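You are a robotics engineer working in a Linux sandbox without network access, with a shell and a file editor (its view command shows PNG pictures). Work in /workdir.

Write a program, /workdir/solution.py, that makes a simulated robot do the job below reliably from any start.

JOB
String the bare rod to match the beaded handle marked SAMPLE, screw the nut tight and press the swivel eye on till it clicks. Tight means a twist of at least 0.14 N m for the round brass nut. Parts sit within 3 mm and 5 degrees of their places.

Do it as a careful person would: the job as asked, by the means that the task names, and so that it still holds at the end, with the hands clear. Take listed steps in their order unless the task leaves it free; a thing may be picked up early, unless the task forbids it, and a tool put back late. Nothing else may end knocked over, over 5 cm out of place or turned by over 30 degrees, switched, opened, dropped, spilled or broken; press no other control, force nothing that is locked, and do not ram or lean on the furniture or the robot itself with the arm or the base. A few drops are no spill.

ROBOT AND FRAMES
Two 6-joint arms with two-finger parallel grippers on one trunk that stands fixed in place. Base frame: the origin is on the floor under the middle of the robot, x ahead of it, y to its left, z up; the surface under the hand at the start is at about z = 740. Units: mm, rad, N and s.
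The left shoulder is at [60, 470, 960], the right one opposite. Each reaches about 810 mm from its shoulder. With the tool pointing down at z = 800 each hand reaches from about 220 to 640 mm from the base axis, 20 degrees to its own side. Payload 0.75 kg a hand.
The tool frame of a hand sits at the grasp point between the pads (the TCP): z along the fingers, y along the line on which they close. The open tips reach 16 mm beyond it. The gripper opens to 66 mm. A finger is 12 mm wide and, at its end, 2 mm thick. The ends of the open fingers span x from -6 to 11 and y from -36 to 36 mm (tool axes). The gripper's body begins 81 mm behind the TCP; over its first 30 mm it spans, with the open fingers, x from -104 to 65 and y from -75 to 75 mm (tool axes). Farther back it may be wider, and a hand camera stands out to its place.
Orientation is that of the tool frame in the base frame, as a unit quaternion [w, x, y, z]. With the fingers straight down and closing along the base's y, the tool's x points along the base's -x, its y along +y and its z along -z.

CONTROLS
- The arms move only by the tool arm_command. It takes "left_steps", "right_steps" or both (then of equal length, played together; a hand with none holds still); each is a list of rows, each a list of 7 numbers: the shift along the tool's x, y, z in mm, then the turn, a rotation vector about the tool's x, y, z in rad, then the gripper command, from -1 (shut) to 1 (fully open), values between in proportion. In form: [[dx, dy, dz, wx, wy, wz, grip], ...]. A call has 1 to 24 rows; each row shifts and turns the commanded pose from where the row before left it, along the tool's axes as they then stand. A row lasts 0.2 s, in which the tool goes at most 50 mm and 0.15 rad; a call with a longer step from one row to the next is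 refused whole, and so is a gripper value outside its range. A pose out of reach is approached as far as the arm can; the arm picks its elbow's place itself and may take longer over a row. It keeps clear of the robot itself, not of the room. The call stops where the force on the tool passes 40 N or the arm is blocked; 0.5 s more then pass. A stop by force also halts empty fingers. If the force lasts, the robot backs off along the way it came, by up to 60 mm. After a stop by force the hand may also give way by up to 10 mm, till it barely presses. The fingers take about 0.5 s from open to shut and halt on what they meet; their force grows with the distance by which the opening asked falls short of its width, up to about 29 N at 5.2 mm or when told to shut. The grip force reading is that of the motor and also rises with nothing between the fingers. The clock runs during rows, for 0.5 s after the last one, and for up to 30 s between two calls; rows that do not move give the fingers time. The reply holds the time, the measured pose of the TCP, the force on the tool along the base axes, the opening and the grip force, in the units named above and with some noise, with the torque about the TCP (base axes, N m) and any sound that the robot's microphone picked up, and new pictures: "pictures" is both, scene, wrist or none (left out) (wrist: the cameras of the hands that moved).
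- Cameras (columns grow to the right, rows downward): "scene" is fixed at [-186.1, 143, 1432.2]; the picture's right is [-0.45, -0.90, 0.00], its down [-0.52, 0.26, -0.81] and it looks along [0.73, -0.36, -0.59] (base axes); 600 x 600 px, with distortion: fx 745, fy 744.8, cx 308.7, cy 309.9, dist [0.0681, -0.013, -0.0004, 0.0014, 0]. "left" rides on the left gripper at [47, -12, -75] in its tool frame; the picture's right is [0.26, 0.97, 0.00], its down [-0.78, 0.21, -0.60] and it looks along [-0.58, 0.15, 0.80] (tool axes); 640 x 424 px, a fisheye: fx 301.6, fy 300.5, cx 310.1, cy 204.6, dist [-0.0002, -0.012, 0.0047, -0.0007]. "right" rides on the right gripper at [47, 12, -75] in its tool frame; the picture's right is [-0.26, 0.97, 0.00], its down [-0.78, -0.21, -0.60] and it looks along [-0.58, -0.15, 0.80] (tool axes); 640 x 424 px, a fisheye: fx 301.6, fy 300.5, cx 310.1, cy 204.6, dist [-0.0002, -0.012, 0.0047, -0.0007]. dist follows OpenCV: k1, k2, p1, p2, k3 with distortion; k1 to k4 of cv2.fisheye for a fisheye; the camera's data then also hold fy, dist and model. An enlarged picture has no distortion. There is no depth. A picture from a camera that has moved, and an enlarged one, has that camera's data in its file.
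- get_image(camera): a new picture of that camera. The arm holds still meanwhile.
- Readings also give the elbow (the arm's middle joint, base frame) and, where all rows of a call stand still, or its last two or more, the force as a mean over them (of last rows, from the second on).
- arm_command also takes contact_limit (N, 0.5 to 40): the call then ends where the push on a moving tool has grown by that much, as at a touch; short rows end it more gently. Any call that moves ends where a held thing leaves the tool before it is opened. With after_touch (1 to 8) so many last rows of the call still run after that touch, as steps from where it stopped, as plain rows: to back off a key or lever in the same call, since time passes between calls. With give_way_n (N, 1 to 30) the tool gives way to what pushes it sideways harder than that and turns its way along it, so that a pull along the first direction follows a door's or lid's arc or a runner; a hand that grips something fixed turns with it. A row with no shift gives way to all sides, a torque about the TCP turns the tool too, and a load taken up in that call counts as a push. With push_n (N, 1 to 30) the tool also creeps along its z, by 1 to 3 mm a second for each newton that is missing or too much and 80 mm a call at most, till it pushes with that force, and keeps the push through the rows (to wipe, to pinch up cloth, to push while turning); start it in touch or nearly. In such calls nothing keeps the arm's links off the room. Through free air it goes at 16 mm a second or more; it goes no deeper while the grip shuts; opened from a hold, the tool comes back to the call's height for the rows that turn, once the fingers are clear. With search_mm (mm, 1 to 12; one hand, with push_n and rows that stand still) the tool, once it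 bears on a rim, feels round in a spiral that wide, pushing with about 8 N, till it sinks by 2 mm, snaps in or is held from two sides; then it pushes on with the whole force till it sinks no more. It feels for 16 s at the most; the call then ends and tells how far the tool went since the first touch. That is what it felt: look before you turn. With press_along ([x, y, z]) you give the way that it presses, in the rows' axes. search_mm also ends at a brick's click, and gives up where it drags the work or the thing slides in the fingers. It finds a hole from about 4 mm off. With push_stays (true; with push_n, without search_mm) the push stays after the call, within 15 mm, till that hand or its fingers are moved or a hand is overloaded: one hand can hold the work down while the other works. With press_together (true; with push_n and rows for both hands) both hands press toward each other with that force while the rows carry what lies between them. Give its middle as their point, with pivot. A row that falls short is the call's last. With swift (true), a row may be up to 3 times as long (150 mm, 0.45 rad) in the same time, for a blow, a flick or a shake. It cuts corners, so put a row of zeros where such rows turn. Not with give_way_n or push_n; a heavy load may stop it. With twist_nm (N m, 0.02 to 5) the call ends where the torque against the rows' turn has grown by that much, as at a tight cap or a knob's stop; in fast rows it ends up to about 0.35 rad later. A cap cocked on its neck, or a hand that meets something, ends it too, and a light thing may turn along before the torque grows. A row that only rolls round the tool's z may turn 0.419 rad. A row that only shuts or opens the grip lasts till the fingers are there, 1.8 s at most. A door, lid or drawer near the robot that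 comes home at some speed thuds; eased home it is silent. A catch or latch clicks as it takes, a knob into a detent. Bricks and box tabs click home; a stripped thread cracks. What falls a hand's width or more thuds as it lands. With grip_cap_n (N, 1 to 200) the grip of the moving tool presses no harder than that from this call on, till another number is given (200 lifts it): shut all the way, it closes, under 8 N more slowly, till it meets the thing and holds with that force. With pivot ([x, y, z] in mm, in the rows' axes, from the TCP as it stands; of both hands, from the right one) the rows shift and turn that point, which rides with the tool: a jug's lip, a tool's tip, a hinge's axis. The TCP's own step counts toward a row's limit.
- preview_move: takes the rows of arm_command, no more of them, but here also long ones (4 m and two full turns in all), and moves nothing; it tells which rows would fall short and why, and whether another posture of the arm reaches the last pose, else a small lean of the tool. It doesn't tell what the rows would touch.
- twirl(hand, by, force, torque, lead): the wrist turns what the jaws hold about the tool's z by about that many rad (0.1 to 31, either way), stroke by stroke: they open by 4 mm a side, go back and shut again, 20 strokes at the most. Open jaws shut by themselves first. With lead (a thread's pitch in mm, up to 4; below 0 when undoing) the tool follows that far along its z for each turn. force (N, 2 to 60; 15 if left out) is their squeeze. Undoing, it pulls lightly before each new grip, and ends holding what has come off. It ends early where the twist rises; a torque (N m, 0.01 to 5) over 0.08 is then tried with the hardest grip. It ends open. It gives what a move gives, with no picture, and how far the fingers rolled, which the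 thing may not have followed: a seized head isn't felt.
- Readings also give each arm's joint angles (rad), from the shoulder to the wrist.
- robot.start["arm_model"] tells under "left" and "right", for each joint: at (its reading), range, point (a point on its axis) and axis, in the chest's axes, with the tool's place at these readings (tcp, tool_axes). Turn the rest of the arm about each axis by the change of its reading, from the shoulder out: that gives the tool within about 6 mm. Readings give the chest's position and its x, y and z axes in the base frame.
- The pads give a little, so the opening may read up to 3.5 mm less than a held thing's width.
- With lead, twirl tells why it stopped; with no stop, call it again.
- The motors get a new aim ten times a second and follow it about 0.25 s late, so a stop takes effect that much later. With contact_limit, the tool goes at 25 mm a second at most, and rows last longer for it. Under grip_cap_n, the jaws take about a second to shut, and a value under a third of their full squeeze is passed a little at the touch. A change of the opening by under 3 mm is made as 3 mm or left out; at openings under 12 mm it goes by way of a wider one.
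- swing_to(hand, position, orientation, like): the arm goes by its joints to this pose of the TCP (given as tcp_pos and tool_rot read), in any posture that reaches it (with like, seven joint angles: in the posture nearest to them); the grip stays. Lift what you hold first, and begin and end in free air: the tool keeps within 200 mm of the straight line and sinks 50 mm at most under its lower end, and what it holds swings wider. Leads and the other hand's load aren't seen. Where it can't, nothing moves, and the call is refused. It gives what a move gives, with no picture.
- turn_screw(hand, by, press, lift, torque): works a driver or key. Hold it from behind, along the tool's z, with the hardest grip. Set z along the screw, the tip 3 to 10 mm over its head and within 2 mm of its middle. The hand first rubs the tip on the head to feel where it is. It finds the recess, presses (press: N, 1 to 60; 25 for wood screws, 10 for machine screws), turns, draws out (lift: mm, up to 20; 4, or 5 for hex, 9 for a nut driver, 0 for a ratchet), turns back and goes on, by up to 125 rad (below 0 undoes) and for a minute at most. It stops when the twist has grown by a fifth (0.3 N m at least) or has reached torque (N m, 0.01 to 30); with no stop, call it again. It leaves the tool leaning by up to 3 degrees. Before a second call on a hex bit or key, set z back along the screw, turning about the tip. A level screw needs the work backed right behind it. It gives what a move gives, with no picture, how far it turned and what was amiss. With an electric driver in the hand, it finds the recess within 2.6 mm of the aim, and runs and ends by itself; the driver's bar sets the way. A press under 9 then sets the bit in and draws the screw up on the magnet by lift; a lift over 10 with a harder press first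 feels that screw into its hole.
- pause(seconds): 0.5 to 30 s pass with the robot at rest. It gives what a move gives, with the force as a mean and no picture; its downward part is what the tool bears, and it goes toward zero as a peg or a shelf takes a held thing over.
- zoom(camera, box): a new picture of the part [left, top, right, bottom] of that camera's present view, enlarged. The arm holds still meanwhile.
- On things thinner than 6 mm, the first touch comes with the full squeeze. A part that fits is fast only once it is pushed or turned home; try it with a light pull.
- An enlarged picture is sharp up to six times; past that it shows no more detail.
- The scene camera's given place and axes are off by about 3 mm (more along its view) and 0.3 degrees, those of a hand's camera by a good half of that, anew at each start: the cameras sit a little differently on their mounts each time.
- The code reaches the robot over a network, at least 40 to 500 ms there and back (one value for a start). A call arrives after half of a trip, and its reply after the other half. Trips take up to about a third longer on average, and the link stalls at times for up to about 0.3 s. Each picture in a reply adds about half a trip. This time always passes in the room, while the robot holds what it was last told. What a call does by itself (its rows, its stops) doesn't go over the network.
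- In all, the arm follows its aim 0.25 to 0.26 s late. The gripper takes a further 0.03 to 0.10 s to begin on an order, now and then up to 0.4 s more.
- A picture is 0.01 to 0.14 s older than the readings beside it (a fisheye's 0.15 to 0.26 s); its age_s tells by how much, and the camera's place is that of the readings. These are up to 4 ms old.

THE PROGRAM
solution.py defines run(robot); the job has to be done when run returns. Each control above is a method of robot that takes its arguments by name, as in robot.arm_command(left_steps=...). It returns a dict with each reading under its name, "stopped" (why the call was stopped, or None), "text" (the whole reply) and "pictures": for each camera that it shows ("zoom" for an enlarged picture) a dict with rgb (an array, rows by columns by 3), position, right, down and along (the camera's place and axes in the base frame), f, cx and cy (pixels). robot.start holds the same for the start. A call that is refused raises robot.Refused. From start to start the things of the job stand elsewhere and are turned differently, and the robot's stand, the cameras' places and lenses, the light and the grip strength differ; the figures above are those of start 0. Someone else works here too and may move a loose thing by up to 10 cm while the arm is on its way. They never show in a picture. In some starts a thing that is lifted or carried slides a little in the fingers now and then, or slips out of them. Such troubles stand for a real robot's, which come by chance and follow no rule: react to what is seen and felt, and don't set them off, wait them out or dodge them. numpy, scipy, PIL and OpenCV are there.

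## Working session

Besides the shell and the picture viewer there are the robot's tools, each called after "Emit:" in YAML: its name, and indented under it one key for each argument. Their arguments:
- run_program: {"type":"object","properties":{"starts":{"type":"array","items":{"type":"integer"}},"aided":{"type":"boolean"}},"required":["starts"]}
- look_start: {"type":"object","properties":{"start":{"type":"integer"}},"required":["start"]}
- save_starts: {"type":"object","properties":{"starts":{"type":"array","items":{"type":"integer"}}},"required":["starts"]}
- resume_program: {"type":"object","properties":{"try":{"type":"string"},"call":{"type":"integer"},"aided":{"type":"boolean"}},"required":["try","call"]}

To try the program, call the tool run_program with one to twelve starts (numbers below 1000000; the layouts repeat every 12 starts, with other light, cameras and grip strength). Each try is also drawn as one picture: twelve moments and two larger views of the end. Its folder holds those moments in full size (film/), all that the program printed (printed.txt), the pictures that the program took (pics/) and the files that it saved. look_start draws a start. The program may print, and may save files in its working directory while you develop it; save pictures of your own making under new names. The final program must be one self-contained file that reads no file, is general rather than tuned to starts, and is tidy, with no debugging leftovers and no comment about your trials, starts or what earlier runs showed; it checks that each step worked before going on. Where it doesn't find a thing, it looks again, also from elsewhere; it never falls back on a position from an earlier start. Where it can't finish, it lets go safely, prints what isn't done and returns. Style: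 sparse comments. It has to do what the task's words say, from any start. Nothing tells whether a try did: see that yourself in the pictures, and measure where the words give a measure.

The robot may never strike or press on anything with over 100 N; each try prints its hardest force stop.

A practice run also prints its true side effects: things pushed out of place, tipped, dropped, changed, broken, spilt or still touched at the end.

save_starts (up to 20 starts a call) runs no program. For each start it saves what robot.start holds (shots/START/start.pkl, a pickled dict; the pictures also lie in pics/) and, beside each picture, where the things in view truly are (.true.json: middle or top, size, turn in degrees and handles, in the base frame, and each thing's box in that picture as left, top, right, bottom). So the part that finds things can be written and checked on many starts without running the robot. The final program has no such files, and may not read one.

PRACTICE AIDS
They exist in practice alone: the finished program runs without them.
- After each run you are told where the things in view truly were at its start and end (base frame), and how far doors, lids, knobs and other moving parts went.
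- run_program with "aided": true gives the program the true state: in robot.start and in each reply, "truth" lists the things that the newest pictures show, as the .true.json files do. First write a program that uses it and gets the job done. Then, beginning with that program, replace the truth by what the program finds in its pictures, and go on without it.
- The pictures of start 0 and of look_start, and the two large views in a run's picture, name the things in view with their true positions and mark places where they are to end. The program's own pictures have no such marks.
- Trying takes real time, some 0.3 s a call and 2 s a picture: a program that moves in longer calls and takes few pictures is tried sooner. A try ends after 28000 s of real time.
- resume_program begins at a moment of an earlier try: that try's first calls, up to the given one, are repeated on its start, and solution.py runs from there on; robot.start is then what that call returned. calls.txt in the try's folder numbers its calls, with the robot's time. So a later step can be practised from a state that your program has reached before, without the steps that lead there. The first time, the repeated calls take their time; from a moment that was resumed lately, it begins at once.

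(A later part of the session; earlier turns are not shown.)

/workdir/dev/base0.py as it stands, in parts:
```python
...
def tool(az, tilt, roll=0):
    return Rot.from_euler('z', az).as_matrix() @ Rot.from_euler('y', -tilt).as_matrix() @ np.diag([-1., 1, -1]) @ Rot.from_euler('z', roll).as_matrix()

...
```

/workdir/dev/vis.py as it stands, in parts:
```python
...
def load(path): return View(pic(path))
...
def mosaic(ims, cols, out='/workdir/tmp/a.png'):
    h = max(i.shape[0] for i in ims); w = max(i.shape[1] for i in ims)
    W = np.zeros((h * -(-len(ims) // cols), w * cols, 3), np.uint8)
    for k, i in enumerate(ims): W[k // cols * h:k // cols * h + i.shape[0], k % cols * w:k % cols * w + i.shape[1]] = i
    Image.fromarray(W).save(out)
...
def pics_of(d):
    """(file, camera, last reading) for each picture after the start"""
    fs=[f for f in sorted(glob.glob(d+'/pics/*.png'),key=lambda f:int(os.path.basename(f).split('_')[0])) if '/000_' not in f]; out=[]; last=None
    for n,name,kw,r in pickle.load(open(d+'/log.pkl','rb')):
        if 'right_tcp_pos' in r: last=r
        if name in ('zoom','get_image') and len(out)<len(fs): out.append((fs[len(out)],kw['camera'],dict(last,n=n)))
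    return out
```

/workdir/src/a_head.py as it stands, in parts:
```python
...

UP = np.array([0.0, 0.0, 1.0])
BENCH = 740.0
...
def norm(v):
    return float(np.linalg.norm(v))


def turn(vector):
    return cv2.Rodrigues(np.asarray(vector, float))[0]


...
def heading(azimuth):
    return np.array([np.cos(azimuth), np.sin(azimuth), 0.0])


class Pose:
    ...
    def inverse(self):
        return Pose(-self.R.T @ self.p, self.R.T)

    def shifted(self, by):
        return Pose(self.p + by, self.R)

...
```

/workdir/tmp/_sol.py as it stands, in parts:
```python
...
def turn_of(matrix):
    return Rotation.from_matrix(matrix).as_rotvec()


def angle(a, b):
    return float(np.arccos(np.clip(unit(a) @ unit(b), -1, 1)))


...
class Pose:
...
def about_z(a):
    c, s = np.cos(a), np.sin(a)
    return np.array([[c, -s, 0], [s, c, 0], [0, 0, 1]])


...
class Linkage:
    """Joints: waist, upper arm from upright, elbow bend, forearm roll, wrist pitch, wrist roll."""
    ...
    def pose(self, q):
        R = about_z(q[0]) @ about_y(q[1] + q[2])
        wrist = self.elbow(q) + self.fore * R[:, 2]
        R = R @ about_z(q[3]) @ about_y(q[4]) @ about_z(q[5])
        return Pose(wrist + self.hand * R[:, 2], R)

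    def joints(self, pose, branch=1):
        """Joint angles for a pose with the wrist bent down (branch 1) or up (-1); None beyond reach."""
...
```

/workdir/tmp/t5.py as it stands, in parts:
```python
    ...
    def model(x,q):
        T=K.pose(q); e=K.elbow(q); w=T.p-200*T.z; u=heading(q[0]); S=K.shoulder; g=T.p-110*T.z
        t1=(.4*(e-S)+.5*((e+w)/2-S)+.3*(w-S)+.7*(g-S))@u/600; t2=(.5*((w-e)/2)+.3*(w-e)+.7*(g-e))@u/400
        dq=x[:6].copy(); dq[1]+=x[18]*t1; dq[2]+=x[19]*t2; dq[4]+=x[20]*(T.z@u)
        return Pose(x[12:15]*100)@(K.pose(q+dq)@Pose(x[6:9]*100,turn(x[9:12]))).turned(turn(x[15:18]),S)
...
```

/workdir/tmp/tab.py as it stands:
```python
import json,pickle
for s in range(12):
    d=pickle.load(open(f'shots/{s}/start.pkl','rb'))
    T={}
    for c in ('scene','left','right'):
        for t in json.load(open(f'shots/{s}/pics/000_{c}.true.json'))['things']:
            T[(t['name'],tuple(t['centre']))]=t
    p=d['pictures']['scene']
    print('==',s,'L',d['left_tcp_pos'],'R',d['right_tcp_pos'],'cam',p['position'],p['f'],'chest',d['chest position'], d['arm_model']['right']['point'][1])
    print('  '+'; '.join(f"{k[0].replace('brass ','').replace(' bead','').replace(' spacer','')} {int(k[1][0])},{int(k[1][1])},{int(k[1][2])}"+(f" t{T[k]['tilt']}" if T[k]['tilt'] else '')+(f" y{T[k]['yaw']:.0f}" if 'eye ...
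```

```bash
cd /workdir && cat tmp/t8.py tmp/t9.py; python3 tmp/tab.py | head -120
```

```text
import sys; sys.path.insert(0,'dev')
from vis import *
from scipy.optimize import minimize
import itertools
def P(r,h): q=r[h+'_tool_rot']; return Pose(r[h+'_tcp_pos'],Rotation.from_quat(q[1:]+q[:1]).as_matrix())
def boxes(w):
    B=[]
    for lo,hi in ((10,16),(4,10),(-4,4),(-16,-4),(-32,-16)):
        h=16-lo
        for s in (1,-1): B.append((0,-.8-.35*h,8.8+.23*h,*sorted((s*w/2,s*(w/2+1.8+.4*h))),lo,hi))
    for s in (1,-1): B.append((0,-27,30,*sorted((s*w/2,s*(w/2+28))),-81,-32))
    B+=[(0,-20,20,-75,75,-106,-81),(0,-28,28,-50,50,-106,-81),(0,-36,36,-22,22,-106,-81),(0,-25,25,-32,32,-135,-106),(0,20,66,-2,25,-95,-72),(0,-106,-60,-23,23,-150,-98),(0,-60,-25,-20,20,-140,-112)]
    B+=[(1,-26,26,-30,30,-15,66),(2,-20,20,-32,32,-100,15),(3,-18,18,-20,20,0,200),(3,-25,25,-52,52,-20,60)]
    return B
def edges(b):
    c=list(itertools.product(b[0:2],b[2:4],b[4:6])); return [(p,q) for p,q in itertools.combinations(c,2) if sum(a!=b for a,b in zip(p,q))==1]
ims=[]
for st,x,sel in ((2,[1.8,.9,-1,-5.5,5.9,-.3,8.7,2,-1.3],(0,2,4,5)),(4,[2.4,-.2,.4,-7.1,4.7,6.4,9.6,3.4,-2.2],(1,3))):
    d=f'runs/006_start{st}'; s=pickle.load(open(d+'/log.pkl','rb'))[0][3]; K=Linkage(s['arm_model']['right'],np.array(s['chest position'])); K2=Linkage(s['arm_model']['right'],np.array(s['chest position'])+x[6:])
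    for f,c,r in [[p for p in pics_of(d) if p[1]=='scene'][i] for i in sel]:
        v=load(f); q=K.joints(P(r,'right'))+np.array(x[:6])/100; T=K2.pose(q); w=T.p-K.hand*T.z; R=about_z(q[0])@about_y(q[1]+q[2])
        F=[T,Pose(w,T.R@about_z(-q[5])),Pose(w,R@about_z(q[3])),Pose(K2.elbow(q),R)]
        k=3; im=cv2.resize((255*(v.rgb/255.)**.6).astype('uint8'),None,fx=k,fy=k,interpolation=cv2.INTER_CUBIC)
        for b in boxes(66):
            hull=cv2.convexHull(((v.project(F[b[0]](np.array(edges(b[1:])).reshape(-1,3)))+.5)*k).astype(np.int32)); cv2.polylines(im,[hull],True,[(255,0,255),(0,255,255),(255,255,0),(255,80,0)][b[0]],1,cv2.LINE_AA)
        c=v.project(T.p-130*T.z-40*heading(q[0]))*k; n=int(330*v.scale(w)*k)
        ims.append(cv2.resize(cv2.getRectSubPix(im,(n,n),tuple(map(float,c))),(600,600),interpolation=cv2.INTER_AREA))
mosaic(ims,3)
E=pickle.load(open('tmp/E5.pkl','rb'))
def rect(x0,x1,y,z): c=[(x0,-y,z),(x1,-y,z),(x1,y,z),(x0,y,z)]; return list(zip(c,c[1:]+c[:1]))
for which in (0,1):
    D=[]
    for d in sorted(glob.glob('runs/005*')):
        rod=[np.array(t['centre']) for t in truth_of(d) if 'rod' in t['name']][0]+np.array([185,-85,0])*which; rod[2]=740
        D.append([load(sorted(glob.glob(d+'/pics/*zoom.png'))[-6+which]),Pose(rod)])
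    make=lambda a,b,c,bx,by,bz:Wires(rect(-a,b,c,6)+rect(-bx,bx,by,bz)+rect(-bx,bx,by,6)[2:],2)
    x=np.array([38,38,43,19,26,42.])
    def cost(x,tol):
        s=make(*x); c=0
        for v,p in D:
            p=fit(v,s,p,(8,6,4,3,3*tol,2*tol),depth_slack=1,turn_slack=.003); _,o,w,_=match_edges(v,s,p,3*tol); c+=np.mean(w*np.exp(-.5*(o/tol)**2))
        return -c/len(D)
    for tol in (1.5,.6):
        r=minimize(cost,x,args=(tol,),method='Nelder-Mead',options=dict(initial_simplex=np.vstack([x,x+np.eye(len(x))*tol*2]),maxfev=150)); x=r.x; print(x,r.fun)
import sys; sys.path.insert(0,'dev')
from vis import *
E=pickle.load(open('tmp/E5.pkl','rb'))
def feat(rgb):
    l=np.log(cv2.GaussianBlur(rgb.astype(np.float32),(0,0),1)+8); return np.dstack([l[...,0]-l[...,1],l[...,2]-l[...,1],l.max(2)])
S={}
for d in sorted(glob.glob('runs/005*')):
    T=truth_of(d); lastE=None; refs={}
    rod=[np.array(t['centre']) for t in T if 'rod' in t['name']][0]; rod[2]=740
    for f,cam,r in pics_of(d):
        if 'zoom' not in f:
            lastE=E.get(f); continue
        v=load(f)
        if cam!='scene':
            if lastE is None or lastE[2]<.7: continue
            v.pose=Pose(*lastE[:2])@v.pose
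        F=feat(v.rgb); m=(F[...,0]<-.1)&(F[...,0]>-.5)&(F[...,1]<.02)&(F[...,1]>-.35)&(F[...,2]>3.9)
        if m.mean()<.1: continue
        ref=np.median(F[m],0); refs.setdefault(cam,[]).append(ref); F=F-ref
        S.setdefault('bench',[]).append(F[m][::4000])
        for t in T:
            c=np.array(t['centre'])
            if t['name'] in KINDS and t['tilt'] in (0,180) and v.shows(v.project(c),30) and v.scale(c)>1.5:
                k,col=KINDS[t['name']]; s=SHAPES[k]; p=fit(v,s,Pose(c,turn([np.radians(t['tilt']),0,0])),(8,6,4,3,2,1,1,.5),depth_slack=2,turn_slack=.02)
                if support(v,s,p)<.6: continue
                _,px,_,o=drawn(v,s,p); cc=v.project(p.p); M=np.zeros(F.shape[:2],'uint8'); cv2.fillConvexPoly(M,cv2.convexHull((cc+(px[o]-cc)*.88).astype(np.int32)),1)
                cv2.circle(M,tuple(v.project(p.p+UP*s.top).astype(int).tolist()),int(5*v.scale(c)),0,-1); x=F[M>0]; S.setdefault(col,[]).append(x[::max(1,len(x)//40)])
        for name,pts in (('wood',[rod+[-30,-10,8],rod+[-30,20,8],rod+[-20,0,25],rod+[0,26,25],rod+[-15,0,47]]),('board',[np.array(t['centre'])+o for t in T if t['name']=='bead board' for o in ([30,0,4],[0,40,4],[-40,0,4])])):
            for X in pts:
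                if v.shows(v.project(X)) and v.scale(X)>1: S.setdefault(name,[]).append(sample(F,v.project(X))[None])
    print(d,{c:(np.mean(x,0).round(2),np.std(x,0).round(2)) for c,x in refs.items()})
col=dict(bench=(0,160,0),board=(130,150,255),wood=(255,140,0),brass=(140,130,0),brown=(110,50,10),black=(0,0,0),yellow=(255,230,0),red=(255,0,0),cream=(170,170,170),teal=(0,200,200),pink=(255,100,220))
ims=[np.full((800,800,3),255,'uint8') for _ in range(2)]
for k in col:
    X=np.vstack(S[k]); print(k,len(S[k]),np.percentile(X,5,0).round(2),np.median(X,0).round(2),np.percentile(X,95,0).round(2))
    for x in X:
        cv2.circle(ims[0],(int(280+x[0]*280),int(280-x[1]*400)),1,col[k],-1); cv2.circle(ims[1],(int(280+x[0]*280),int(300-x[2]*280)),1,col[k],-1)
mosaic(ims,2); pickle.dump(S,open('tmp/S.pkl','wb'))
== 0 L [287.4, 20.9, 1070.3] R [283.7, -348.0, 1078.0] cam [-186.1  143.  1432.2] 745.0 chest [0.1, -0.1, 960.0] [60.0, -470.0, 0.0]
  bare handle rod 465,-270,860 y-90; black 536,-635,749; black 630,-212,749; end cup 455,-525,754 t180; end cup 644,-267,746; brown 392,-328,749; brown 444,-400,757; cream 516,-129,752; cream 551,-338,744; long red 591,-464,763; round nut 574,-259,744; swivel eye 573,78,746 t103 y134; teal 259,-187,744; teal 294,-385,744
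== 1 L [368.2, 197.0, 1018.0] R [275.0, -87.0, 1065.5] cam [-326.4  338.6 1218.4] 573.6 chest [0.2, -0.0, 960.2] [60.0, -470.0, 0.0]
  bare handle rod 465,-70,860 y-90; black 370,-233,757; black 559,-70,749; end cup 283,138,746; end cup 395,-352,754 t180; brown 365,-100,749; brown 533,-165,749; cream 303,81,744; cream 357,82,744; long red 584,72,763; round nut 498,-417,744; swivel eye 408,-11,746 t103 y95; teal 439,-155,744; teal 517,134,752; yellow 483,91,757
== 2 L [348.7, 50.5, 1016.0] R [350.8, -225.1, 1042.2] cam [-232.9  289.3 1411.8] 627.4 chest [0.0, -0.3, 960.0] [60.0, -470.0, 0.0]
  bare handle rod 465,-170,860 y-90; black 342,-168,749; black 730,-302,749; end cup 343,77,746; end cup 456,-440,754 t180; brown 280,-179,749; brown 402,155,749; cream 391,-213,744; cream 599,-13,752; long red 477,-74,755; round nut 600,-165,744; swivel eye 466,-219,749 t85 y165; teal 553,-36,750 t35; teal 649,-118,744; yellow 486,7,757
== 3 L [338.0, 99.1, 1017.4] R [356.7, -216.9, 1070.2] cam [-104.8  226.  1494.9] 633.1 chest [0.1, 0.2, 959.8] [60.0, -470.0, 0.0]
  bare handle rod 465,-170,860 y-90; bead board 405,8,744; black 344,-265,749; black 592,-85,749; end cup 309,0,750 t50; end cup 455,-425,754 t180; brown 543,-201,749; brown 675,-150,749; cream 451,-50,752; cream 680,-408,744; long red 530,-429,763; round nut 488,-506,744; swivel eye 345,163,746 t103 y-15; teal 354,-477,744; teal 391,-202,744
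== 4 L [370.4, 192.2, 1017.6] R [272.3, -95.0, 1087.6] cam [ 273.1  329.5 1861.4] 746.9 chest [0.1, -0.0, 959.9] [60.0, -470.0, 0.0]
  bead board 500,139,744; black 414,-41,752 t25; black 557,-395,749 t180; end cup 455,-325,754 t180; end cup 572,72,754; brown 548,-139,749; brown 636,131,749; cream 498,9,744; cream 561,233,750 t40; long red 681,-279,755; round nut 298,-131,744; swivel eye 252,68,746 t103 y103; teal 420,270,744; teal 597,-57,744; yellow 441,77,757
== 5 L [351.3, 27.0, 1015.6] R [321.7, -267.4, 1124.2] cam [ -65.8  150.8 1598.8] 574.8 chest [0.2, -0.0, 960.0] [60.0, -470.0, 0.0]
  black 570,-600,753 t39; black 682,-195,749; end cup 451,-570,754 t180; end cup 550,-27,754; brown 349,-194,749; brown 573,-237,749; cream 572,-333,744; cream 663,-459,744; long red 308,-491,755; round nut 403,-328,744; swivel eye 361,23,746 t103 y-96; teal 294,-384,744; teal 458,-52,752
== 6 L [364.4, 203.3, 1018.2] R [337.2, -101.1, 1017.0] cam [ 563.6  430.7 2170.2] 817.8 chest [0.1, 0.1, 959.9] [60.0, -470.0, 0.0]
  bare handle rod 465,-70,860 y-90; black 284,132,749; black 628,-290,749; end cup 398,-344,754 t180; end cup 578,161,754; brown 482,-151,749; brown 517,-210,757; cream 549,-139,744; cream 589,-61,744; long red 334,42,755; round nut 393,-102,744; swivel eye 312,-18,746 t103 y-152; teal 486,-375,752; teal 499,233,750 t37; yellow 460,84,757
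== 7 L [282.0, 61.5, 1062.0] R [355.0, -219.6, 1044.0] cam [ 530.3  149.6 1842.3] 600.1 chest [0.1, -0.1, 960.1] [60.0, -470.0, 0.0]
  bare handle rod 465,-270,860 y-90; black 544,-280,749; black 573,-173,753 t38; end cup 379,47,746; end cup 409,-583,754 t180; brown 526,-205,749; brown 644,-113,749; cream 357,-276,744; cream 614,-424,744; long red 550,-345,755; round nut 482,-366,744; swivel eye 548,76,746 t103 y158; teal 424,-370,744; teal 606,-244,744; yellow 455,-135,757
== 8 L [333.4, 116.4, 1017.0] R [362.7, -206.1, 1017.9] cam [ 749.   267.1 1827.7] 693.7 chest [0.1, -0.0, 959.9] [60.0, -470.0, 0.0]
  bare handle rod 465,-170,860 y-90; black 364,-327,749; black 635,-200,752 t26; end cup 455,-425,754 t180; end cup 554,157,746; brown 483,-54,757; brown 588,-386,757; cream 552,20,752; cream 720,-323,744; long red 316,-427,755; round nut 601,-282,752; swivel eye 475,-220,750 t120 y-29; teal 609,-56,744; teal 645,-428,744; yellow 410,-68,757
== 9 L [341.0, 90.1, 1017.0] R [402.7, -227.6, 1017.7] cam [ -52.3  423.8 2038.8] 791.5 chest [0.0, 0.0, 960.0] [60.0, -470.0, 0.0]
  bare handle rod 465,-220,860 y-90; black 364,-233,749; end cup 461,-475,754 t180; end cup 596,126,746; brown 318,-259,749; brown 691,-173,749; cream 342,-172,744; cream 510,-231,749 t28; finished sample handle 650,-305,875; long red 540,-10,763; round nut 318,-420,744; swivel eye 601,-177,746 t103 y-2; teal 341,81,744; yellow 462,-76,757
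== 10 L [332.3, 118.3, 1018.0] R [349.4, -229.0, 1054.5] cam [-371.6  664.1 1659.8] 817.8 chest [-0.0, -0.1, 960.1] [60.0, -470.0, 0.0]
  bare handle rod 465,-170,860 y-90; black 420,173,749; black 595,-263,749; end cup 254,-28,746; end cup 349,-361,754 t180; brown 358,94,749; brown 718,-404,749; cream 358,-109,744; cream 427,-243,752; long red 547,-133,755; pink 412,-305,752; round nut 375,-37,744; swivel eye 650,-91,746 t103 y175; teal 361,-191,744; teal 399,-509,744
== 11 L [349.4, 45.0, 1015.9] R [325.1, -261.9, 1093.0] cam [-240.8  331.1 1447.7] 817.8 chest [0.0, 0.0, 960.0] [60.0, -470.0, 0.0]
  bead board 430,-62,744; black 482,-322,753 t38; black 553,-345,749; end cup 357,85,746; end cup 475,-546,754 t180; brown 278,-401,749; brown 657,-172,749; cream 541,-269,744; cream 555,-625,744; long red 502,-130,763; round nut 534,-217,744; swivel eye 653,-229,746 t103 y98; teal 364,20,752; teal 598,-266,744; yellow 369,-121,757
```

View /workdir/start0/pics/000_scene.png

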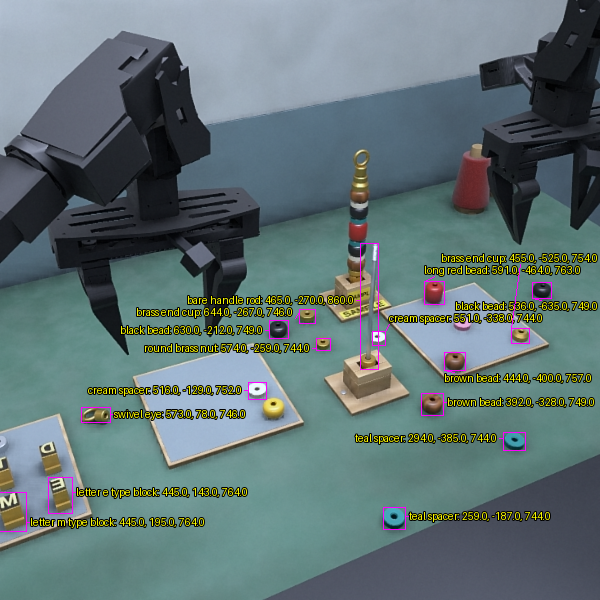

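```bash
cd /workdir && cat > tmp/t10.py <<'EOF'
import sys; sys.path.insert(0,'dev')
from vis import *
def P(r,h): q=r[h+'_tool_rot']; return Pose(r[h+'_tcp_pos'],Rotation.from_quat(q[1:]+q[:1]).as_matrix())
for d in ('runs/006_start2','runs/006_start4','runs/004_start0','runs/005_start11'):
    log=pickle.load(open(d+'/log.pkl','rb')); 
    if not isinstance(log[0],tuple) or len(log[0])!=4: print(d,'other format'); continue
    s=log[0][3]
    for h in ('right','left'):
        m=s['arm_model'][h]; K=Linkage(m,np.array(s['chest position'])); pt=np.array(m['point']); kink=m['at'][3]-angle(pt[3]-pt[1],pt[5]-pt[3])
        D=[];E=[]
        for n,name,kw,r in log:
            if h+'_tcp_pos' not in r: continue
            j=np.array(r[h+'_joint angles']); q=j[[0,1,3,4,5,6]]+[0,kink,-kink,0,0,0]; a=K.pose(q); b=P(r,h)
            D.append([*(about_z(-q[0])@(b.p-a.p)),*1000*turn_of(a.R.T@b.R)])
            k=K.joints(b,1 if q[4]>0 else -1)
            if k is not None: E.append(1000*(k-q))
        print(d,h,K.upper,K.fore,K.hand,kink,'\n ',np.mean(D,0),np.std(D,0),'\n ',np.mean(E,0),np.std(E,0))
print(m, K.limits); print({k:v for k,v in log[3][3].items() if k not in('truth','text')})
print([ (k,v) for k,v in s['pictures']['right'].items()])
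EOF
python3 tmp/t10.py
```

```text
runs/006_start2 right 305.8321925500976 299.98896646376846 199.72333363931216 0.19605867047305936 
  [ 0.18  0.27  0.07  0.01 -0.84  0.72] [0.31 0.19 0.28 0.94 1.28 1.04] 
  [ 0.91  0.09 -0.26  0.   -0.62  1.55] [0.91 1.   1.26 2.25 1.21 2.78]
runs/006_start2 left 305.8546550242451 300.03943074202766 199.73667665203604 0.1956827543965467 
  [-112.42  171.83    0.04   43.9    -0.72 -765.4 ] [114.14 132.52   0.17  17.36   0.94 167.8 ] 
  [703.62   0.25  -0.36 -39.66  -0.78 -63.26] [571.23   0.66   0.77   9.21   0.73 402.99]
runs/006_start4 right 305.8824937782481 299.93589315051975 199.71812636813914 0.19571150986417163 
  [ 0.16  0.08  0.02  0.05 -0.93  0.61] [0.29 0.21 0.23 0.98 1.28 1.22] 
  [ 0.31 -0.02  0.04  0.04 -0.9   0.83] [0.79 0.85 0.97 1.51 1.28 1.95]
runs/006_start4 left 305.8451405531891 300.0186827515913 199.72468550482185 0.1960657153433698 
  [ -95.32  171.13   -0.07   30.97   -0.24 -764.22] [ 52.52 118.65   0.16  11.12   0.85 167.08] 
  [703.76  -0.76   0.96 -30.18  -0.66 -61.81] [468.65   0.69   0.58   5.9    0.59 301.23]
runs/004_start0 other format
runs/005_start11 right 305.81368510908726 300.0168328610913 199.72055477591684 0.19581614450591656 
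  [ 0.01  0.02  0.06 -0.53 -0.58  0.96] [0.15 0.29 0.27 0.91 0.92 1.31] 
  [-0.14 -0.38  0.22  0.35 -0.52  0.8 ] [0.84 0.86 0.92 0.84 0.87 1.32]
runs/005_start11 left 305.8222195982496 300.0132330414777 199.7340481740657 0.1957952607801956 
  [-226.17   -7.47    0.11   52.98   -0.66 -481.2 ] [224.47 296.26   0.34  73.02   1.64 439.89] 
  [   8.22   -0.48    0.27  -30.34   -0.63 -472.12] [1188.91    0.88    0.54   16.06    0.95  786.84]
{'at': [0.97267, 0.61226, 0.0, 0.81036, 0.00209, 1.73782, 0.96674], 'range': [[-3.05433, 3.05433], [-1.81514, 1.22173], [0.0, 0.0], [0.03491, 3.10669], [-3.05433, 3.05433], [-1.8326, 2.19911], [-3.05433, 3.05433]], 'point': [[60.0, 470.0, -48.1], [60.0, 470.0, 0.0], [60.0, 470.0, 0.0], [184.5, 287.3, 211.3], [295.9, 123.8, 240.9], [351.6, 42.1, 255.6], [350.3, 43.6, 150.9]], 'axis': [[0.0, 0.0, -1.0], [0.8264, 0.5632, 0.0], [0.0, 0.0, 0.0], [0.8264, 0.5632, 0.0], [-0.557, 0.8173, -0.1478], [0.8265, 0.5629, -0.0021], [0.0123, -0.0143, 0.9998]], 'slides': [False, False, False, False, False, False, False], 'tcp': [349.2, 44.9, 55.9], 'tool_axes': [[-0.9999, 0.0053, 0.0116], [0.0054, 0.9999, 0.0142], [-0.0115, 0.0143, -0.9998]]} [[-3.05  3.05]
 [-1.62  1.42]
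 [ 0.    2.91]
 [-3.05  3.05]
 [-1.83  2.2 ]
 [-3.05  3.05]]
{'stopped': None, 't': 7.4, 'left_tcp_pos': [319.3, 579.8, 1074.3], 'left_tool_rot': [-0.006, -0.196, 0.981, -0.011], 'left_wrist_force': [5.9, 1.8, 3.7], 'left_moment': [0.0, 0.22, -0.01], 'left_opening': 66.0, 'left_gripper_force': 0.1, 'left_joint angles': [-0.414, -0.244, 0.0, 1.787, 0.019, 1.616, -0.021], 'left_elbow': [46.0, 464.1, 1265.0], 'right_tcp_pos': [278.4, -298.4, 1091.0], 'right_tool_rot': [-0.009, -0.002, 1.0, -0.003], 'right_wrist_force': [4.4, 3.8, 3.0], 'right_moment': [-0.08, 0.14, 0.01], 'right_opening': 66.0, 'right_gripper_force': 0.0, 'right_joint angles': [0.663, -0.253, 0.0, 1.738, 0.005, 1.674, 0.66], 'right_elbow': [45.9, -480.9, 1265.1], "left joints allow a turn about the tool's z of": [2.967, -2.967], 'chest position': [0.0, 0.0, 960.0], 'chest axes': [[1.0, 0.0, 0.0], [0.0, 1.0, 0.0], [0.0, 0.0, 1.0]], 'pictures': {}}
[('position', array([ 278.4, -249.6, 1168.5])), ('right', array([ 0.25,  0.97, -0.01])), ('down', array([ 0.78, -0.2 ,  0.59])), ('along', array([ 0.57, -0.16, -0.81])), ('f', 301.6), ('cx', 310.1), ('cy', 204.6), ('fy', 300.5), ('dist', array([-0.  , -0.01,  0.  , -0.  ])), ('model', 'fisheye'), ('age_s', 0.185)]
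```

```bash
cd /workdir && python3 - <<'EOF'
import sys; sys.path.insert(0,'dev')
from vis import *
ims=[]
for d in sorted(glob.glob('runs/005*'))[:4]:
    z=[f for f,c,r in pics_of(d) if c=='right' and 'zoom' in f]
    for f in z: ims.append(cv2.resize(load(f).rgb,(380,380),interpolation=cv2.INTER_AREA))
mosaic(ims,4)
EOF
```

```text
(no output)
```

View /workdir/tmp/a.png

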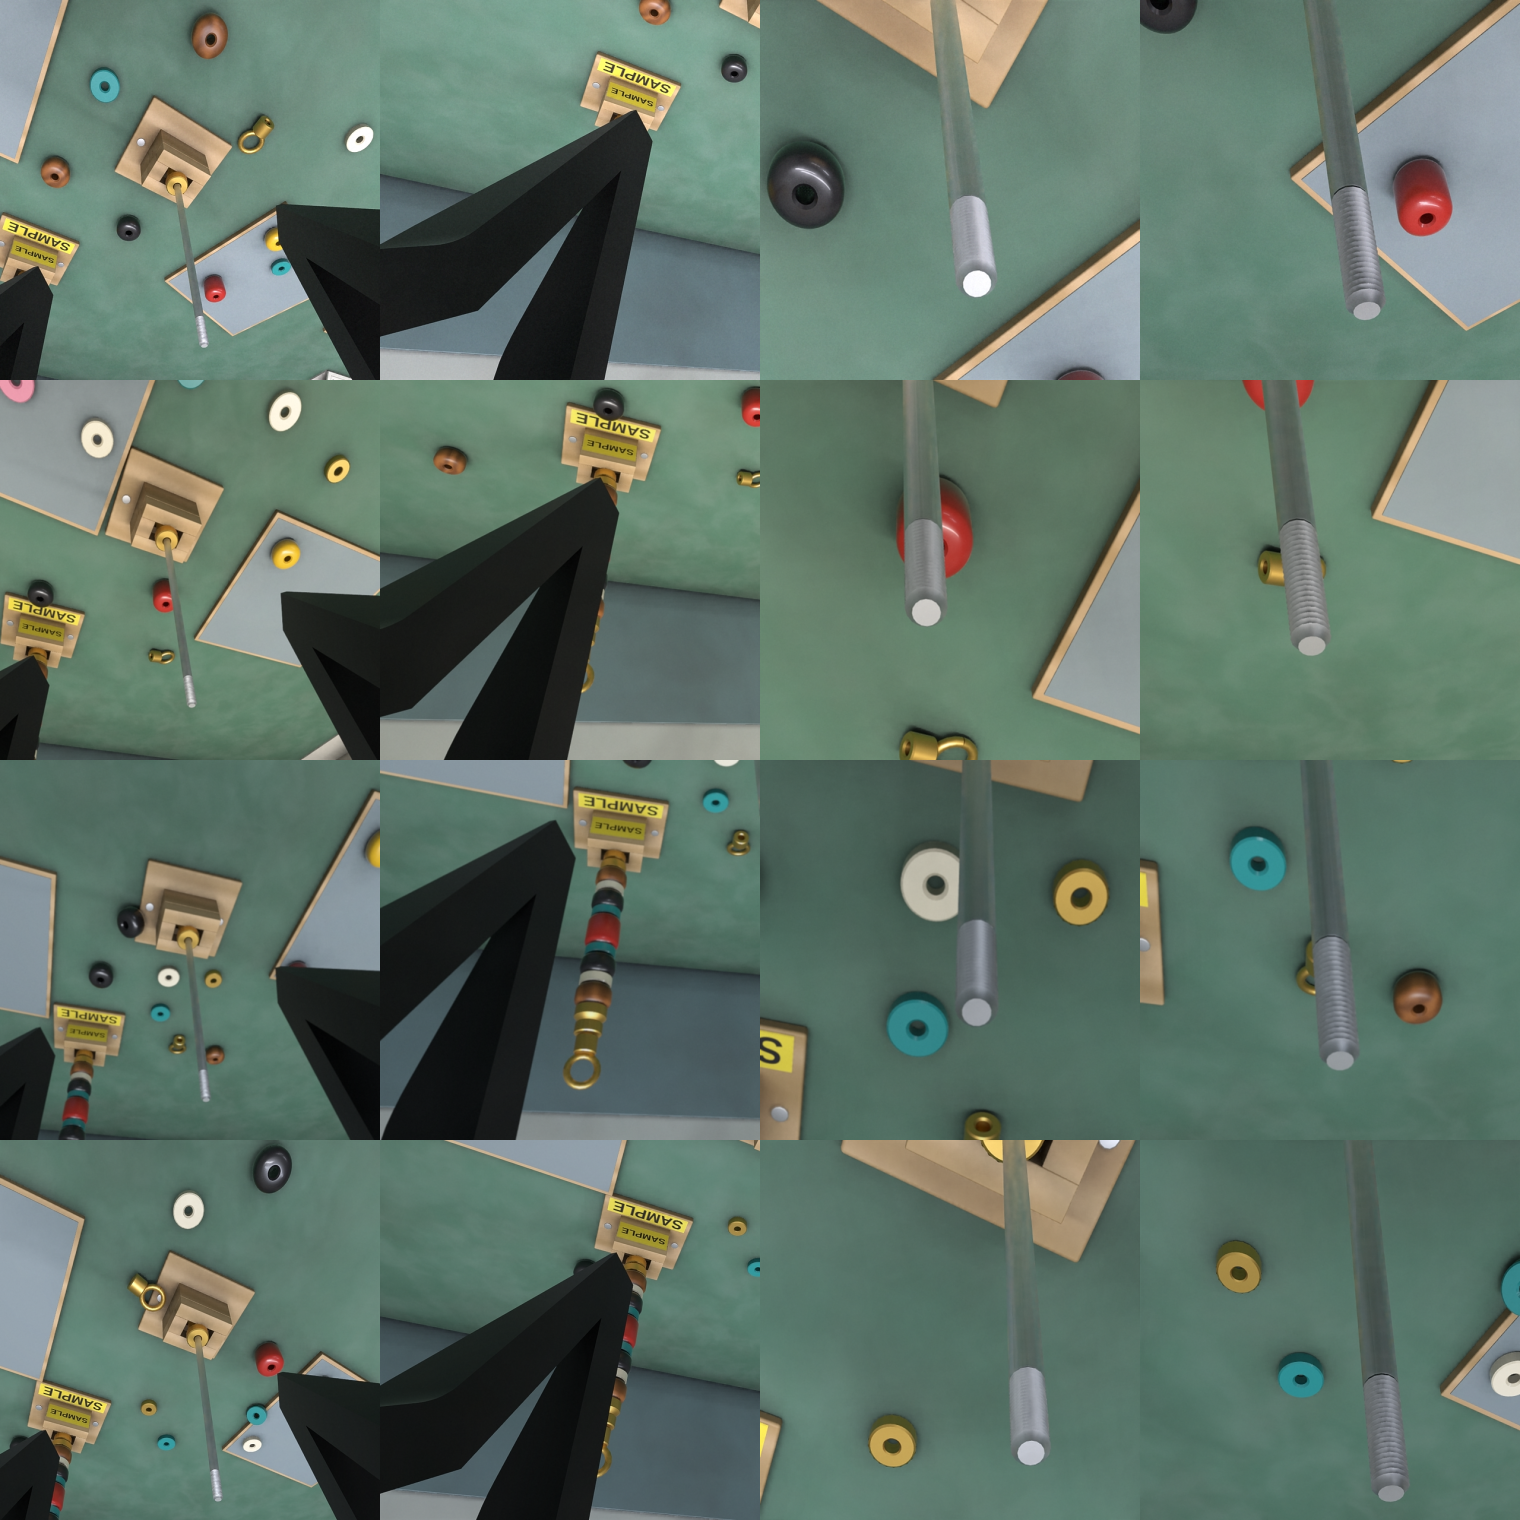

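```bash
cd /workdir
cat > src/d_kin.py <<'EOF'
# ---------------------------------------------------------------- kinematics

def about(axis, a):
    c, s = np.cos(a), np.sin(a)
    i, j = (axis + 1) % 3, (axis + 2) % 3
    R = np.zeros(np.shape(a) + (3, 3))
    R[..., axis, axis], R[..., i, i], R[..., j, j], R[..., j, i], R[..., i, j] = 1, c, c, s, -s
    return R


def leaning(azimuth, lean, roll=0.0):
    """Tool axes with the fingers down and leaning out toward an azimuth; unrolled, the camera trails."""
    return about(Z, azimuth) @ about(Y, np.pi - lean) @ about(Z, roll)


class Linkage:
    """Joints: waist, upper arm from upright, elbow bend, forearm roll, wrist pitch, wrist roll."""

    def __init__(self, model, chest):
        point = np.array(model["point"])
        self.shoulder = point[1] + chest
        self.upper, self.fore = norm(point[3] - point[1]), norm(point[5] - point[3])
        self.hand = norm(model["tcp"] - point[5])
        kink = model["at"][3] - angle(point[3] - point[1], point[5] - point[3])
        side = np.sign(model["axis"][0][2])
        self.index, self.sign, self.zero = [0, 1, 3, 4, 5, 6], np.array([side, 1, 1, side, 1, side]), np.array([0, kink, -kink, 0, 0, 0])
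        self.limits = np.sort(np.array(model["range"])[self.index].T * self.sign + self.zero, axis=0)
        self.limits[0, 2], self.limits[0, 4] = 0.05, 0.25

    def azimuth(self, point):
        return float(np.arctan2(point[1] - self.shoulder[1], point[0] - self.shoulder[0]))

    def distance(self, point):
        return norm(np.asarray(point)[:2] - self.shoulder[:2])

    def links(self, q):
        """Origins and axes of the tool, the wrist link and the lower and upper forearm."""
        q = np.moveaxis(np.asarray(q), -1, 0)
        waist = about(Z, q[0])
        elbow = self.shoulder + self.upper * (waist @ about(Y, q[1]))[..., Z]
        upper = waist @ about(Y, q[1] + q[2])
        wrist = elbow + self.fore * upper[..., Z]
        lower = upper @ about(Z, q[3])
        link = lower @ about(Y, q[4])
        return (wrist + self.hand * link[..., Z], wrist, wrist, elbow), (link @ about(Z, q[5]), link, lower, upper)

    def pose(self, q):
        origins, axes = self.links(q)
        return Pose(origins[0], axes[0])

    def jacobian(self, q, point):
        """Shift (rows 0-2) and turn (rows 3-5) per radian of each joint, for a point that rides with the tool."""
        (_, wrist, _, elbow), (_, link, _, upper) = self.links(q)
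        axes = np.array([UP, upper[:, Y], upper[:, Y], upper[:, Z], link[:, Y], link[:, Z]])
        return np.hstack([np.cross(axes, point - np.array([self.shoulder] * 2 + [elbow] + [wrist] * 3)), axes]).T

    def joints(self, pose):
        """Joint angles for a pose; None beyond reach."""
        x, y, z = pose.p - self.hand * pose.z - self.shoulder
        bend = (x * x + y * y + z * z - self.upper ** 2 - self.fore ** 2) / (2 * self.upper * self.fore)
        if abs(bend) > 1:
            return None
        bend, waist = np.arccos(bend), np.arctan2(y, x)
        lift = np.arctan2(np.hypot(x, y), z) - np.arctan2(self.fore * np.sin(bend), self.upper + self.fore * np.cos(bend))
        W = (about(Z, waist) @ about(Y, lift + bend)).T @ pose.R
        return np.array([waist, lift, bend, np.arctan2(W[1, 2], W[0, 2]),
                         np.arccos(np.clip(W[2, 2], -1, 1)), np.arctan2(W[2, 1], -W[2, 0])])

    def ease(self, q):
        """How far (rad) a posture is from the joint limits and from a straight wrist or elbow."""
        return -1.0 if q is None else float(min((q - self.limits[0]).min(), (self.limits[1] - q).min()))


EOF
sed -i 's/^UP = np.array/X, Y, Z = 0, 1, 2\nUP = np.array/' src/a_head.py
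cat > src/e_arm.py <<'EOF'
# ---------------------------------------------------------------- arms

class Setback(Exception):
    """A step failed in a way that is worth another attempt."""


def between(a, b, share):
    return Pose(a.p + share * (b.p - a.p), a.R @ turn(share * turn_of(a.R.T @ b.R)))


class Arm(Linkage):
    def __init__(self, robot, name):
        build = robot.start["arm_model"][name], np.array(robot.start["chest position"])
        super().__init__(*build)
        self.motors = Linkage(*build)
        self.robot, self.name = robot, name
        self.offset = np.zeros(6)
        self.read(robot.start)
        self.aim = self.reading
        self.grip = self.opening / 33 - 1

    def read(self, reply):
        w, x, y, z = reply[self.name + "_tool_rot"]
        told = Pose(reply[self.name + "_tcp_pos"], Rotation.from_quat([x, y, z, w]).as_matrix())
        q = np.array(reply[self.name + "_joint angles"])[self.index] * self.sign + self.zero
        pose, weight = self.motors.pose(q), np.repeat([0.01, 1.0], 3)
        J = self.motors.jacobian(q, pose.p) * weight[:, None]
        miss = np.concatenate([told.p - pose.p, turn_of(told.R @ pose.R.T)]) * weight
        self.reading = q + np.linalg.solve(J.T @ J + np.eye(6), J.T @ miss)
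        self.force = np.array(reply[self.name + "_wrist_force"])
        self.opening = reply[self.name + "_opening"]
        self.reply = reply
        return reply

    def sync(self, aim):
        pose, like = self.motors.pose(aim), np.zeros(7)
        like[self.index] = (aim - self.zero) * self.sign
        x, y, z, w = Rotation.from_matrix(pose.R).as_quat().tolist()
        self.read(self.robot.swing_to(hand=self.name, position=pose.p.tolist(), orientation=[w, x, y, z], like=like.tolist()))
        self.aim = aim

    def send(self, aims, **options):
        for first in range(0, len(aims), 24):
            poses = [self.motors.pose(q) for q in (self.aim, *aims[first:first + 24])]
            steps = [a.inverse() @ b for a, b in zip(poses, poses[1:])]
            rows = [[float(v) for v in (*s.p, *turn_of(s.R), self.grip)] for s in steps]
            reply = self.read(self.robot.arm_command(**{self.name + "_steps": rows}, **options))
            self.aim = aims[first + len(rows) - 1]
            if reply["stopped"] or "out of reach" in reply["text"]:
                self.aim = self.reading
                return False
        return True


EOF
cat > dev/e5.py <<'EOF'
def run(robot):
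    import pickle
    R = Arm(robot, 'right'); D = []
    def post(az, r, z, lean, yaw=0):
        p = R.shoulder + r * heading(az); p[2] = z
        return R.joints(Pose(p, leaning(az + yaw, lean)))
    def go(q, n):
        a = R.aim; R.send([a + (q - a) * (i + 1) / n for i in range(n)])
    t = R.pose(R.reading); q0 = R.reading
    R.sync(R.joints(t.shifted(UP * max(0, 1070 - t.p[2]) - 60 * heading(q0[0]))))
    go(post(-0.2, 300, 1080, 0), 14)
    for k, P in enumerate([(452, 1000, 0), (520, 1000, 0), (569, 1000, .2), (300, 890, 0), (450, 890, 0), (570, 890, 0), (680, 900, .65), (500, 980, 1.4, 1.0)]):
        q = post(-0.2, *P); go(q, 18); D.append((k, 'arrive', R.aim, R.reading, R.force))
        for tag, d, n in [('+', .04, 4), ('+', .008, 1), ('+', .004, 1), ('0', 0, 5), ('-', -.05, 4), ('-', -.02, 2), ('-', -.008, 1), ('-', -.004, 1), ('0', 0, 5)] + [('r', .006, 1)] * 8:
            go(R.aim + d, n); D.append((k, tag, R.aim, R.reading, R.force))
    pickle.dump(D, open('fr.pkl', 'wb'))
EOF
cat src/*.py dev/e5.py dev/rec.py > solution.py
```

```text
(no output)
```

Emit:
run_program:
  starts: [1,2,4]
  aided: true

```text
start 1: the program crashed; ended at 1 s after 2 calls; force stops 0; side effects: none; picture: runs/007_start1/film.png
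truly, at the start (base frame, mm): brass end cup middle [283.0, 138.0, 746.0], turned 96.0 degrees; brown bead middle [533.0, -165.0, 749.0], turned 23.0 degrees; cream spacer middle [303.0, 81.0, 744.0], turned -96.0 degrees; black bead middle [559.0, -70.0, 749.0], turned -55.0 degrees; teal spacer middle [439.0, -155.0, 744.0], turned -41.0 degrees; long red bead middle [584.0, 72.0, 763.0], turned 175.0 degrees; teal spacer middle [517.0, 134.0, 752.0], turned 145.0 degrees; black bead middle [370.0, -233.0, 757.0], turned 0.0 degrees; cream spacer middle [357.0, 82.0, 744.0], turned -58.0 degrees; brown bead middle [365.0, -100.0, 749.0], turned -101.0 degrees; brass end cup middle [395.0, -352.0, 754.0], turned 91.0 degrees; round brass nut middle [498.0, -417.0, 744.0], turned -89.0 degrees; swivel eye middle [408.0, -11.0, 746.0], turned 95.0 degrees; letter e type block middle [445.0, 343.0, 764.0], turned -90.0 degrees; yellow bead middle [483.0, 91.0, 757.0], turned 71.0 degrees; bare handle rod middle [465.0, -70.0, 860.0], turned -90.0 degrees
truly, at the end (base frame, mm): brass end cup middle [283.0, 138.0, 746.0], turned 96.0 degrees; brown bead middle [533.0, -165.0, 749.0], turned 23.0 degrees; cream spacer middle [303.0, 81.0, 744.0], turned -96.0 degrees; black bead middle [559.0, -70.0, 749.0], turned -55.0 degrees; teal spacer middle [439.0, -155.0, 744.0], turned -41.0 degrees; long red bead middle [584.0, 72.0, 763.0], turned 175.0 degrees; teal spacer middle [517.0, 134.0, 752.0], turned 145.0 degrees; black bead middle [370.0, -233.0, 757.0], turned 0.0 degrees; cream spacer middle [357.0, 82.0, 744.0], turned -58.0 degrees; brown bead middle [365.0, -100.0, 749.0], turned -101.0 degrees; brass end cup middle [395.0, -352.0, 754.0], turned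 91.0 degrees; round brass nut middle [498.0, -417.0, 744.0], turned -89.0 degrees; swivel eye middle [408.0, -11.0, 746.0], turned 95.0 degrees; letter e type block middle [445.0, 343.0, 764.0], turned -90.0 degrees; yellow bead middle [483.0, 91.0, 757.0], turned 71.0 degrees; letter d type block middle [505.0, 343.0, 764.0], turned -90.0 degrees
Traceback (most recent call last):
  File "solution.py", line 515, in run
    try: _run(REC)
         ~~~~^^^^^
  File "solution.py", line 478, in run
    go(post(-0.2, 300, 1080, 0), 14)
    ~~^^^^^^^^^^^^^^^^^^^^^^^^^^^^^^
  File "solution.py", line 475, in go
    a = R.aim; R.send([a + (q - a) * (i + 1) / n for i in range(n)])
               ~~~~~~^^^^^^^^^^^^^^^^^^^^^^^^^^^^^^^^^^^^^^^^^^^^^^^
  File "solution.py", line 460, in send
    reply = self.read(self.robot.arm_command(**{self.name + "_steps": rows}, **options))
                      ~~~~~~~~~~~~~~~~~~~~~~^^^^^^^^^^^^^^^^^^^^^^^^^^^^^^^^^^^^^^^^^^^
  File "solution.py", line 502, in call
    try: r = getattr(s._r, name)(**kw)
             ~~~~~~~~~~~~~~~~~~~^^^^^^
Refused: 1.003030303030303 is not a number from -1 to 1

start 2: the program ran to its end; ended at 166 s after 146 calls; force stops 0; side effects: none; picture: runs/007_start2/film.png
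truly, at the start (base frame, mm): brass end cup middle [343.0, 77.0, 746.0], turned 125.0 degrees; brown bead middle [280.0, -179.0, 749.0], turned -138.0 degrees; cream spacer middle [599.0, -13.0, 752.0], turned 162.0 degrees; black bead middle [342.0, -168.0, 749.0], turned -20.0 degrees; teal spacer middle [553.0, -36.0, 750.0], turned 98.0 degrees; long red bead middle [477.0, -74.0, 755.0], turned -153.0 degrees; teal spacer middle [649.0, -118.0, 744.0], turned 97.0 degrees; black bead middle [730.0, -302.0, 749.0], turned 12.0 degrees; cream spacer middle [391.0, -213.0, 744.0], turned 14.0 degrees; brown bead middle [402.0, 155.0, 749.0], turned 11.0 degrees; brass end cup middle [456.0, -440.0, 754.0], turned 89.0 degrees; round brass nut middle [600.0, -165.0, 744.0], turned -104.0 degrees; swivel eye middle [466.0, -219.0, 749.0], turned 165.0 degrees; bare handle rod middle [465.0, -170.0, 860.0], turned -90.0 degrees; yellow bead middle [486.0, 7.0, 757.0], turned 83.0 degrees; letter e type block middle [445.0, 243.0, 764.0], turned -90.0 degrees
truly, at the end (base frame, mm): brass end cup middle [343.0, 77.0, 746.0], turned 125.0 degrees; brown bead middle [280.0, -179.0, 749.0], turned -138.0 degrees; cream spacer middle [599.0, -13.0, 752.0], turned 162.0 degrees; black bead middle [342.0, -168.0, 749.0], turned -20.0 degrees; teal spacer middle [553.0, -36.0, 750.0], turned 98.0 degrees; long red bead middle [477.0, -74.0, 755.0], turned -153.0 degrees; teal spacer middle [649.0, -118.0, 744.0], turned 97.0 degrees; black bead middle [730.0, -302.0, 749.0], turned 12.0 degrees; cream spacer middle [391.0, -213.0, 744.0], turned 14.0 degrees; brown bead middle [402.0, 155.0, 749.0], turned 11.0 degrees; brass end cup middle [456.0, -440.0, 754.0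], turned 89.0 degrees; round brass nut middle [600.0, -165.0, 744.0], turned -104.0 degrees; swivel eye middle [466.0, -219.0, 749.0], turned 165.0 degrees; pink spacer middle [518.0, -381.0, 752.0], turned 89.0 degrees; bead board middle [518.0, -381.0, 744.0], turned -91.0 degrees; yellow bead middle [486.0, 7.0, 757.0], turned 83.0 degrees

start 4: the program crashed; ended at 2 s after 2 calls; force stops 0; side effects: none; picture: runs/007_start4/film.png
truly, at the start (base frame, mm): brass end cup middle [572.0, 72.0, 754.0], turned 160.0 degrees; brown bead middle [548.0, -139.0, 749.0], turned 154.0 degrees; cream spacer middle [561.0, 233.0, 750.0], turned -105.0 degrees; black bead middle [414.0, -41.0, 752.0], turned -86.0 degrees; teal spacer middle [597.0, -57.0, 744.0], turned 138.0 degrees; long red bead middle [681.0, -279.0, 755.0], turned -70.0 degrees; teal spacer middle [420.0, 270.0, 744.0], turned 158.0 degrees; black bead middle [557.0, -395.0, 749.0], turned -108.0 degrees; cream spacer middle [498.0, 9.0, 744.0], turned 87.0 degrees; brown bead middle [636.0, 131.0, 749.0], turned -96.0 degrees; brass end cup middle [455.0, -325.0, 754.0], turned 90.0 degrees; round brass nut middle [298.0, -131.0, 744.0], turned 38.0 degrees; swivel eye middle [252.0, 68.0, 746.0], turned 103.0 degrees; yellow bead middle [441.0, 77.0, 757.0], turned 91.0 degrees; letter e type block middle [445.0, 343.0, 764.0], turned -90.0 degrees; bead board middle [500.0, 139.0, 744.0], turned -89.0 degrees
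truly, at the end (base frame, mm): brass end cup middle [572.0, 72.0, 754.0], turned 160.0 degrees; brown bead middle [548.0, -139.0, 749.0], turned 154.0 degrees; cream spacer middle [561.0, 233.0, 750.0], turned -105.0 degrees; black bead middle [414.0, -41.0, 752.0], turned -86.0 degrees; teal spacer middle [597.0, -57.0, 744.0], turned 138.0 degrees; long red bead middle [681.0, -279.0, 755.0], turned -70.0 degrees; teal spacer middle [420.0, 270.0, 744.0], turned 158.0 degrees; black bead middle [557.0, -395.0, 749.0], turned -108.0 degrees; cream spacer middle [498.0, 9.0, 744.0], turned 87.0 degrees; brown bead middle [636.0, 131.0, 749.0], turned -96.0 degrees; brass end cup middle [455.0, -325.0, 754.0], turned 90.0 degrees; round brass nut middle [298.0, -131.0, 744.0], turned 38.0 degrees; swivel eye middle [252.0, 68.0, 746.0], turned 103.0 degrees; yellow bead middle [441.0, 77.0, 757.0], turned 91.0 degrees; letter e type block middle [445.0, 343.0, 764.0], turned -90.0 degrees; bead board middle [500.0, 139.0, 744.0], turned -89.0 degrees
Traceback (most recent call last):
  File "solution.py", line 515, in run
    try: _run(REC)
         ~~~~^^^^^
  File "solution.py", line 478, in run
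    go(post(-0.2, 300, 1080, 0), 14)
    ~~^^^^^^^^^^^^^^^^^^^^^^^^^^^^^^
  File "solution.py", line 475, in go
    a = R.aim; R.send([a + (q - a) * (i + 1) / n for i in range(n)])
               ~~~~~~^^^^^^^^^^^^^^^^^^^^^^^^^^^^^^^^^^^^^^^^^^^^^^^
  File "solution.py", line 460, in send
    reply = self.read(self.robot.arm_command(**{self.name + "_steps": rows}, **options))
                      ~~~~~~~~~~~~~~~~~~~~~~^^^^^^^^^^^^^^^^^^^^^^^^^^^^^^^^^^^^^^^^^^^
  File "solution.py", line 502, in call
    try: r = getattr(s._r, name)(**kw)
             ~~~~~~~~~~~~~~~~~~~^^^^^^
Refused: 1.003030303030303 is not a number from -1 to 1
```

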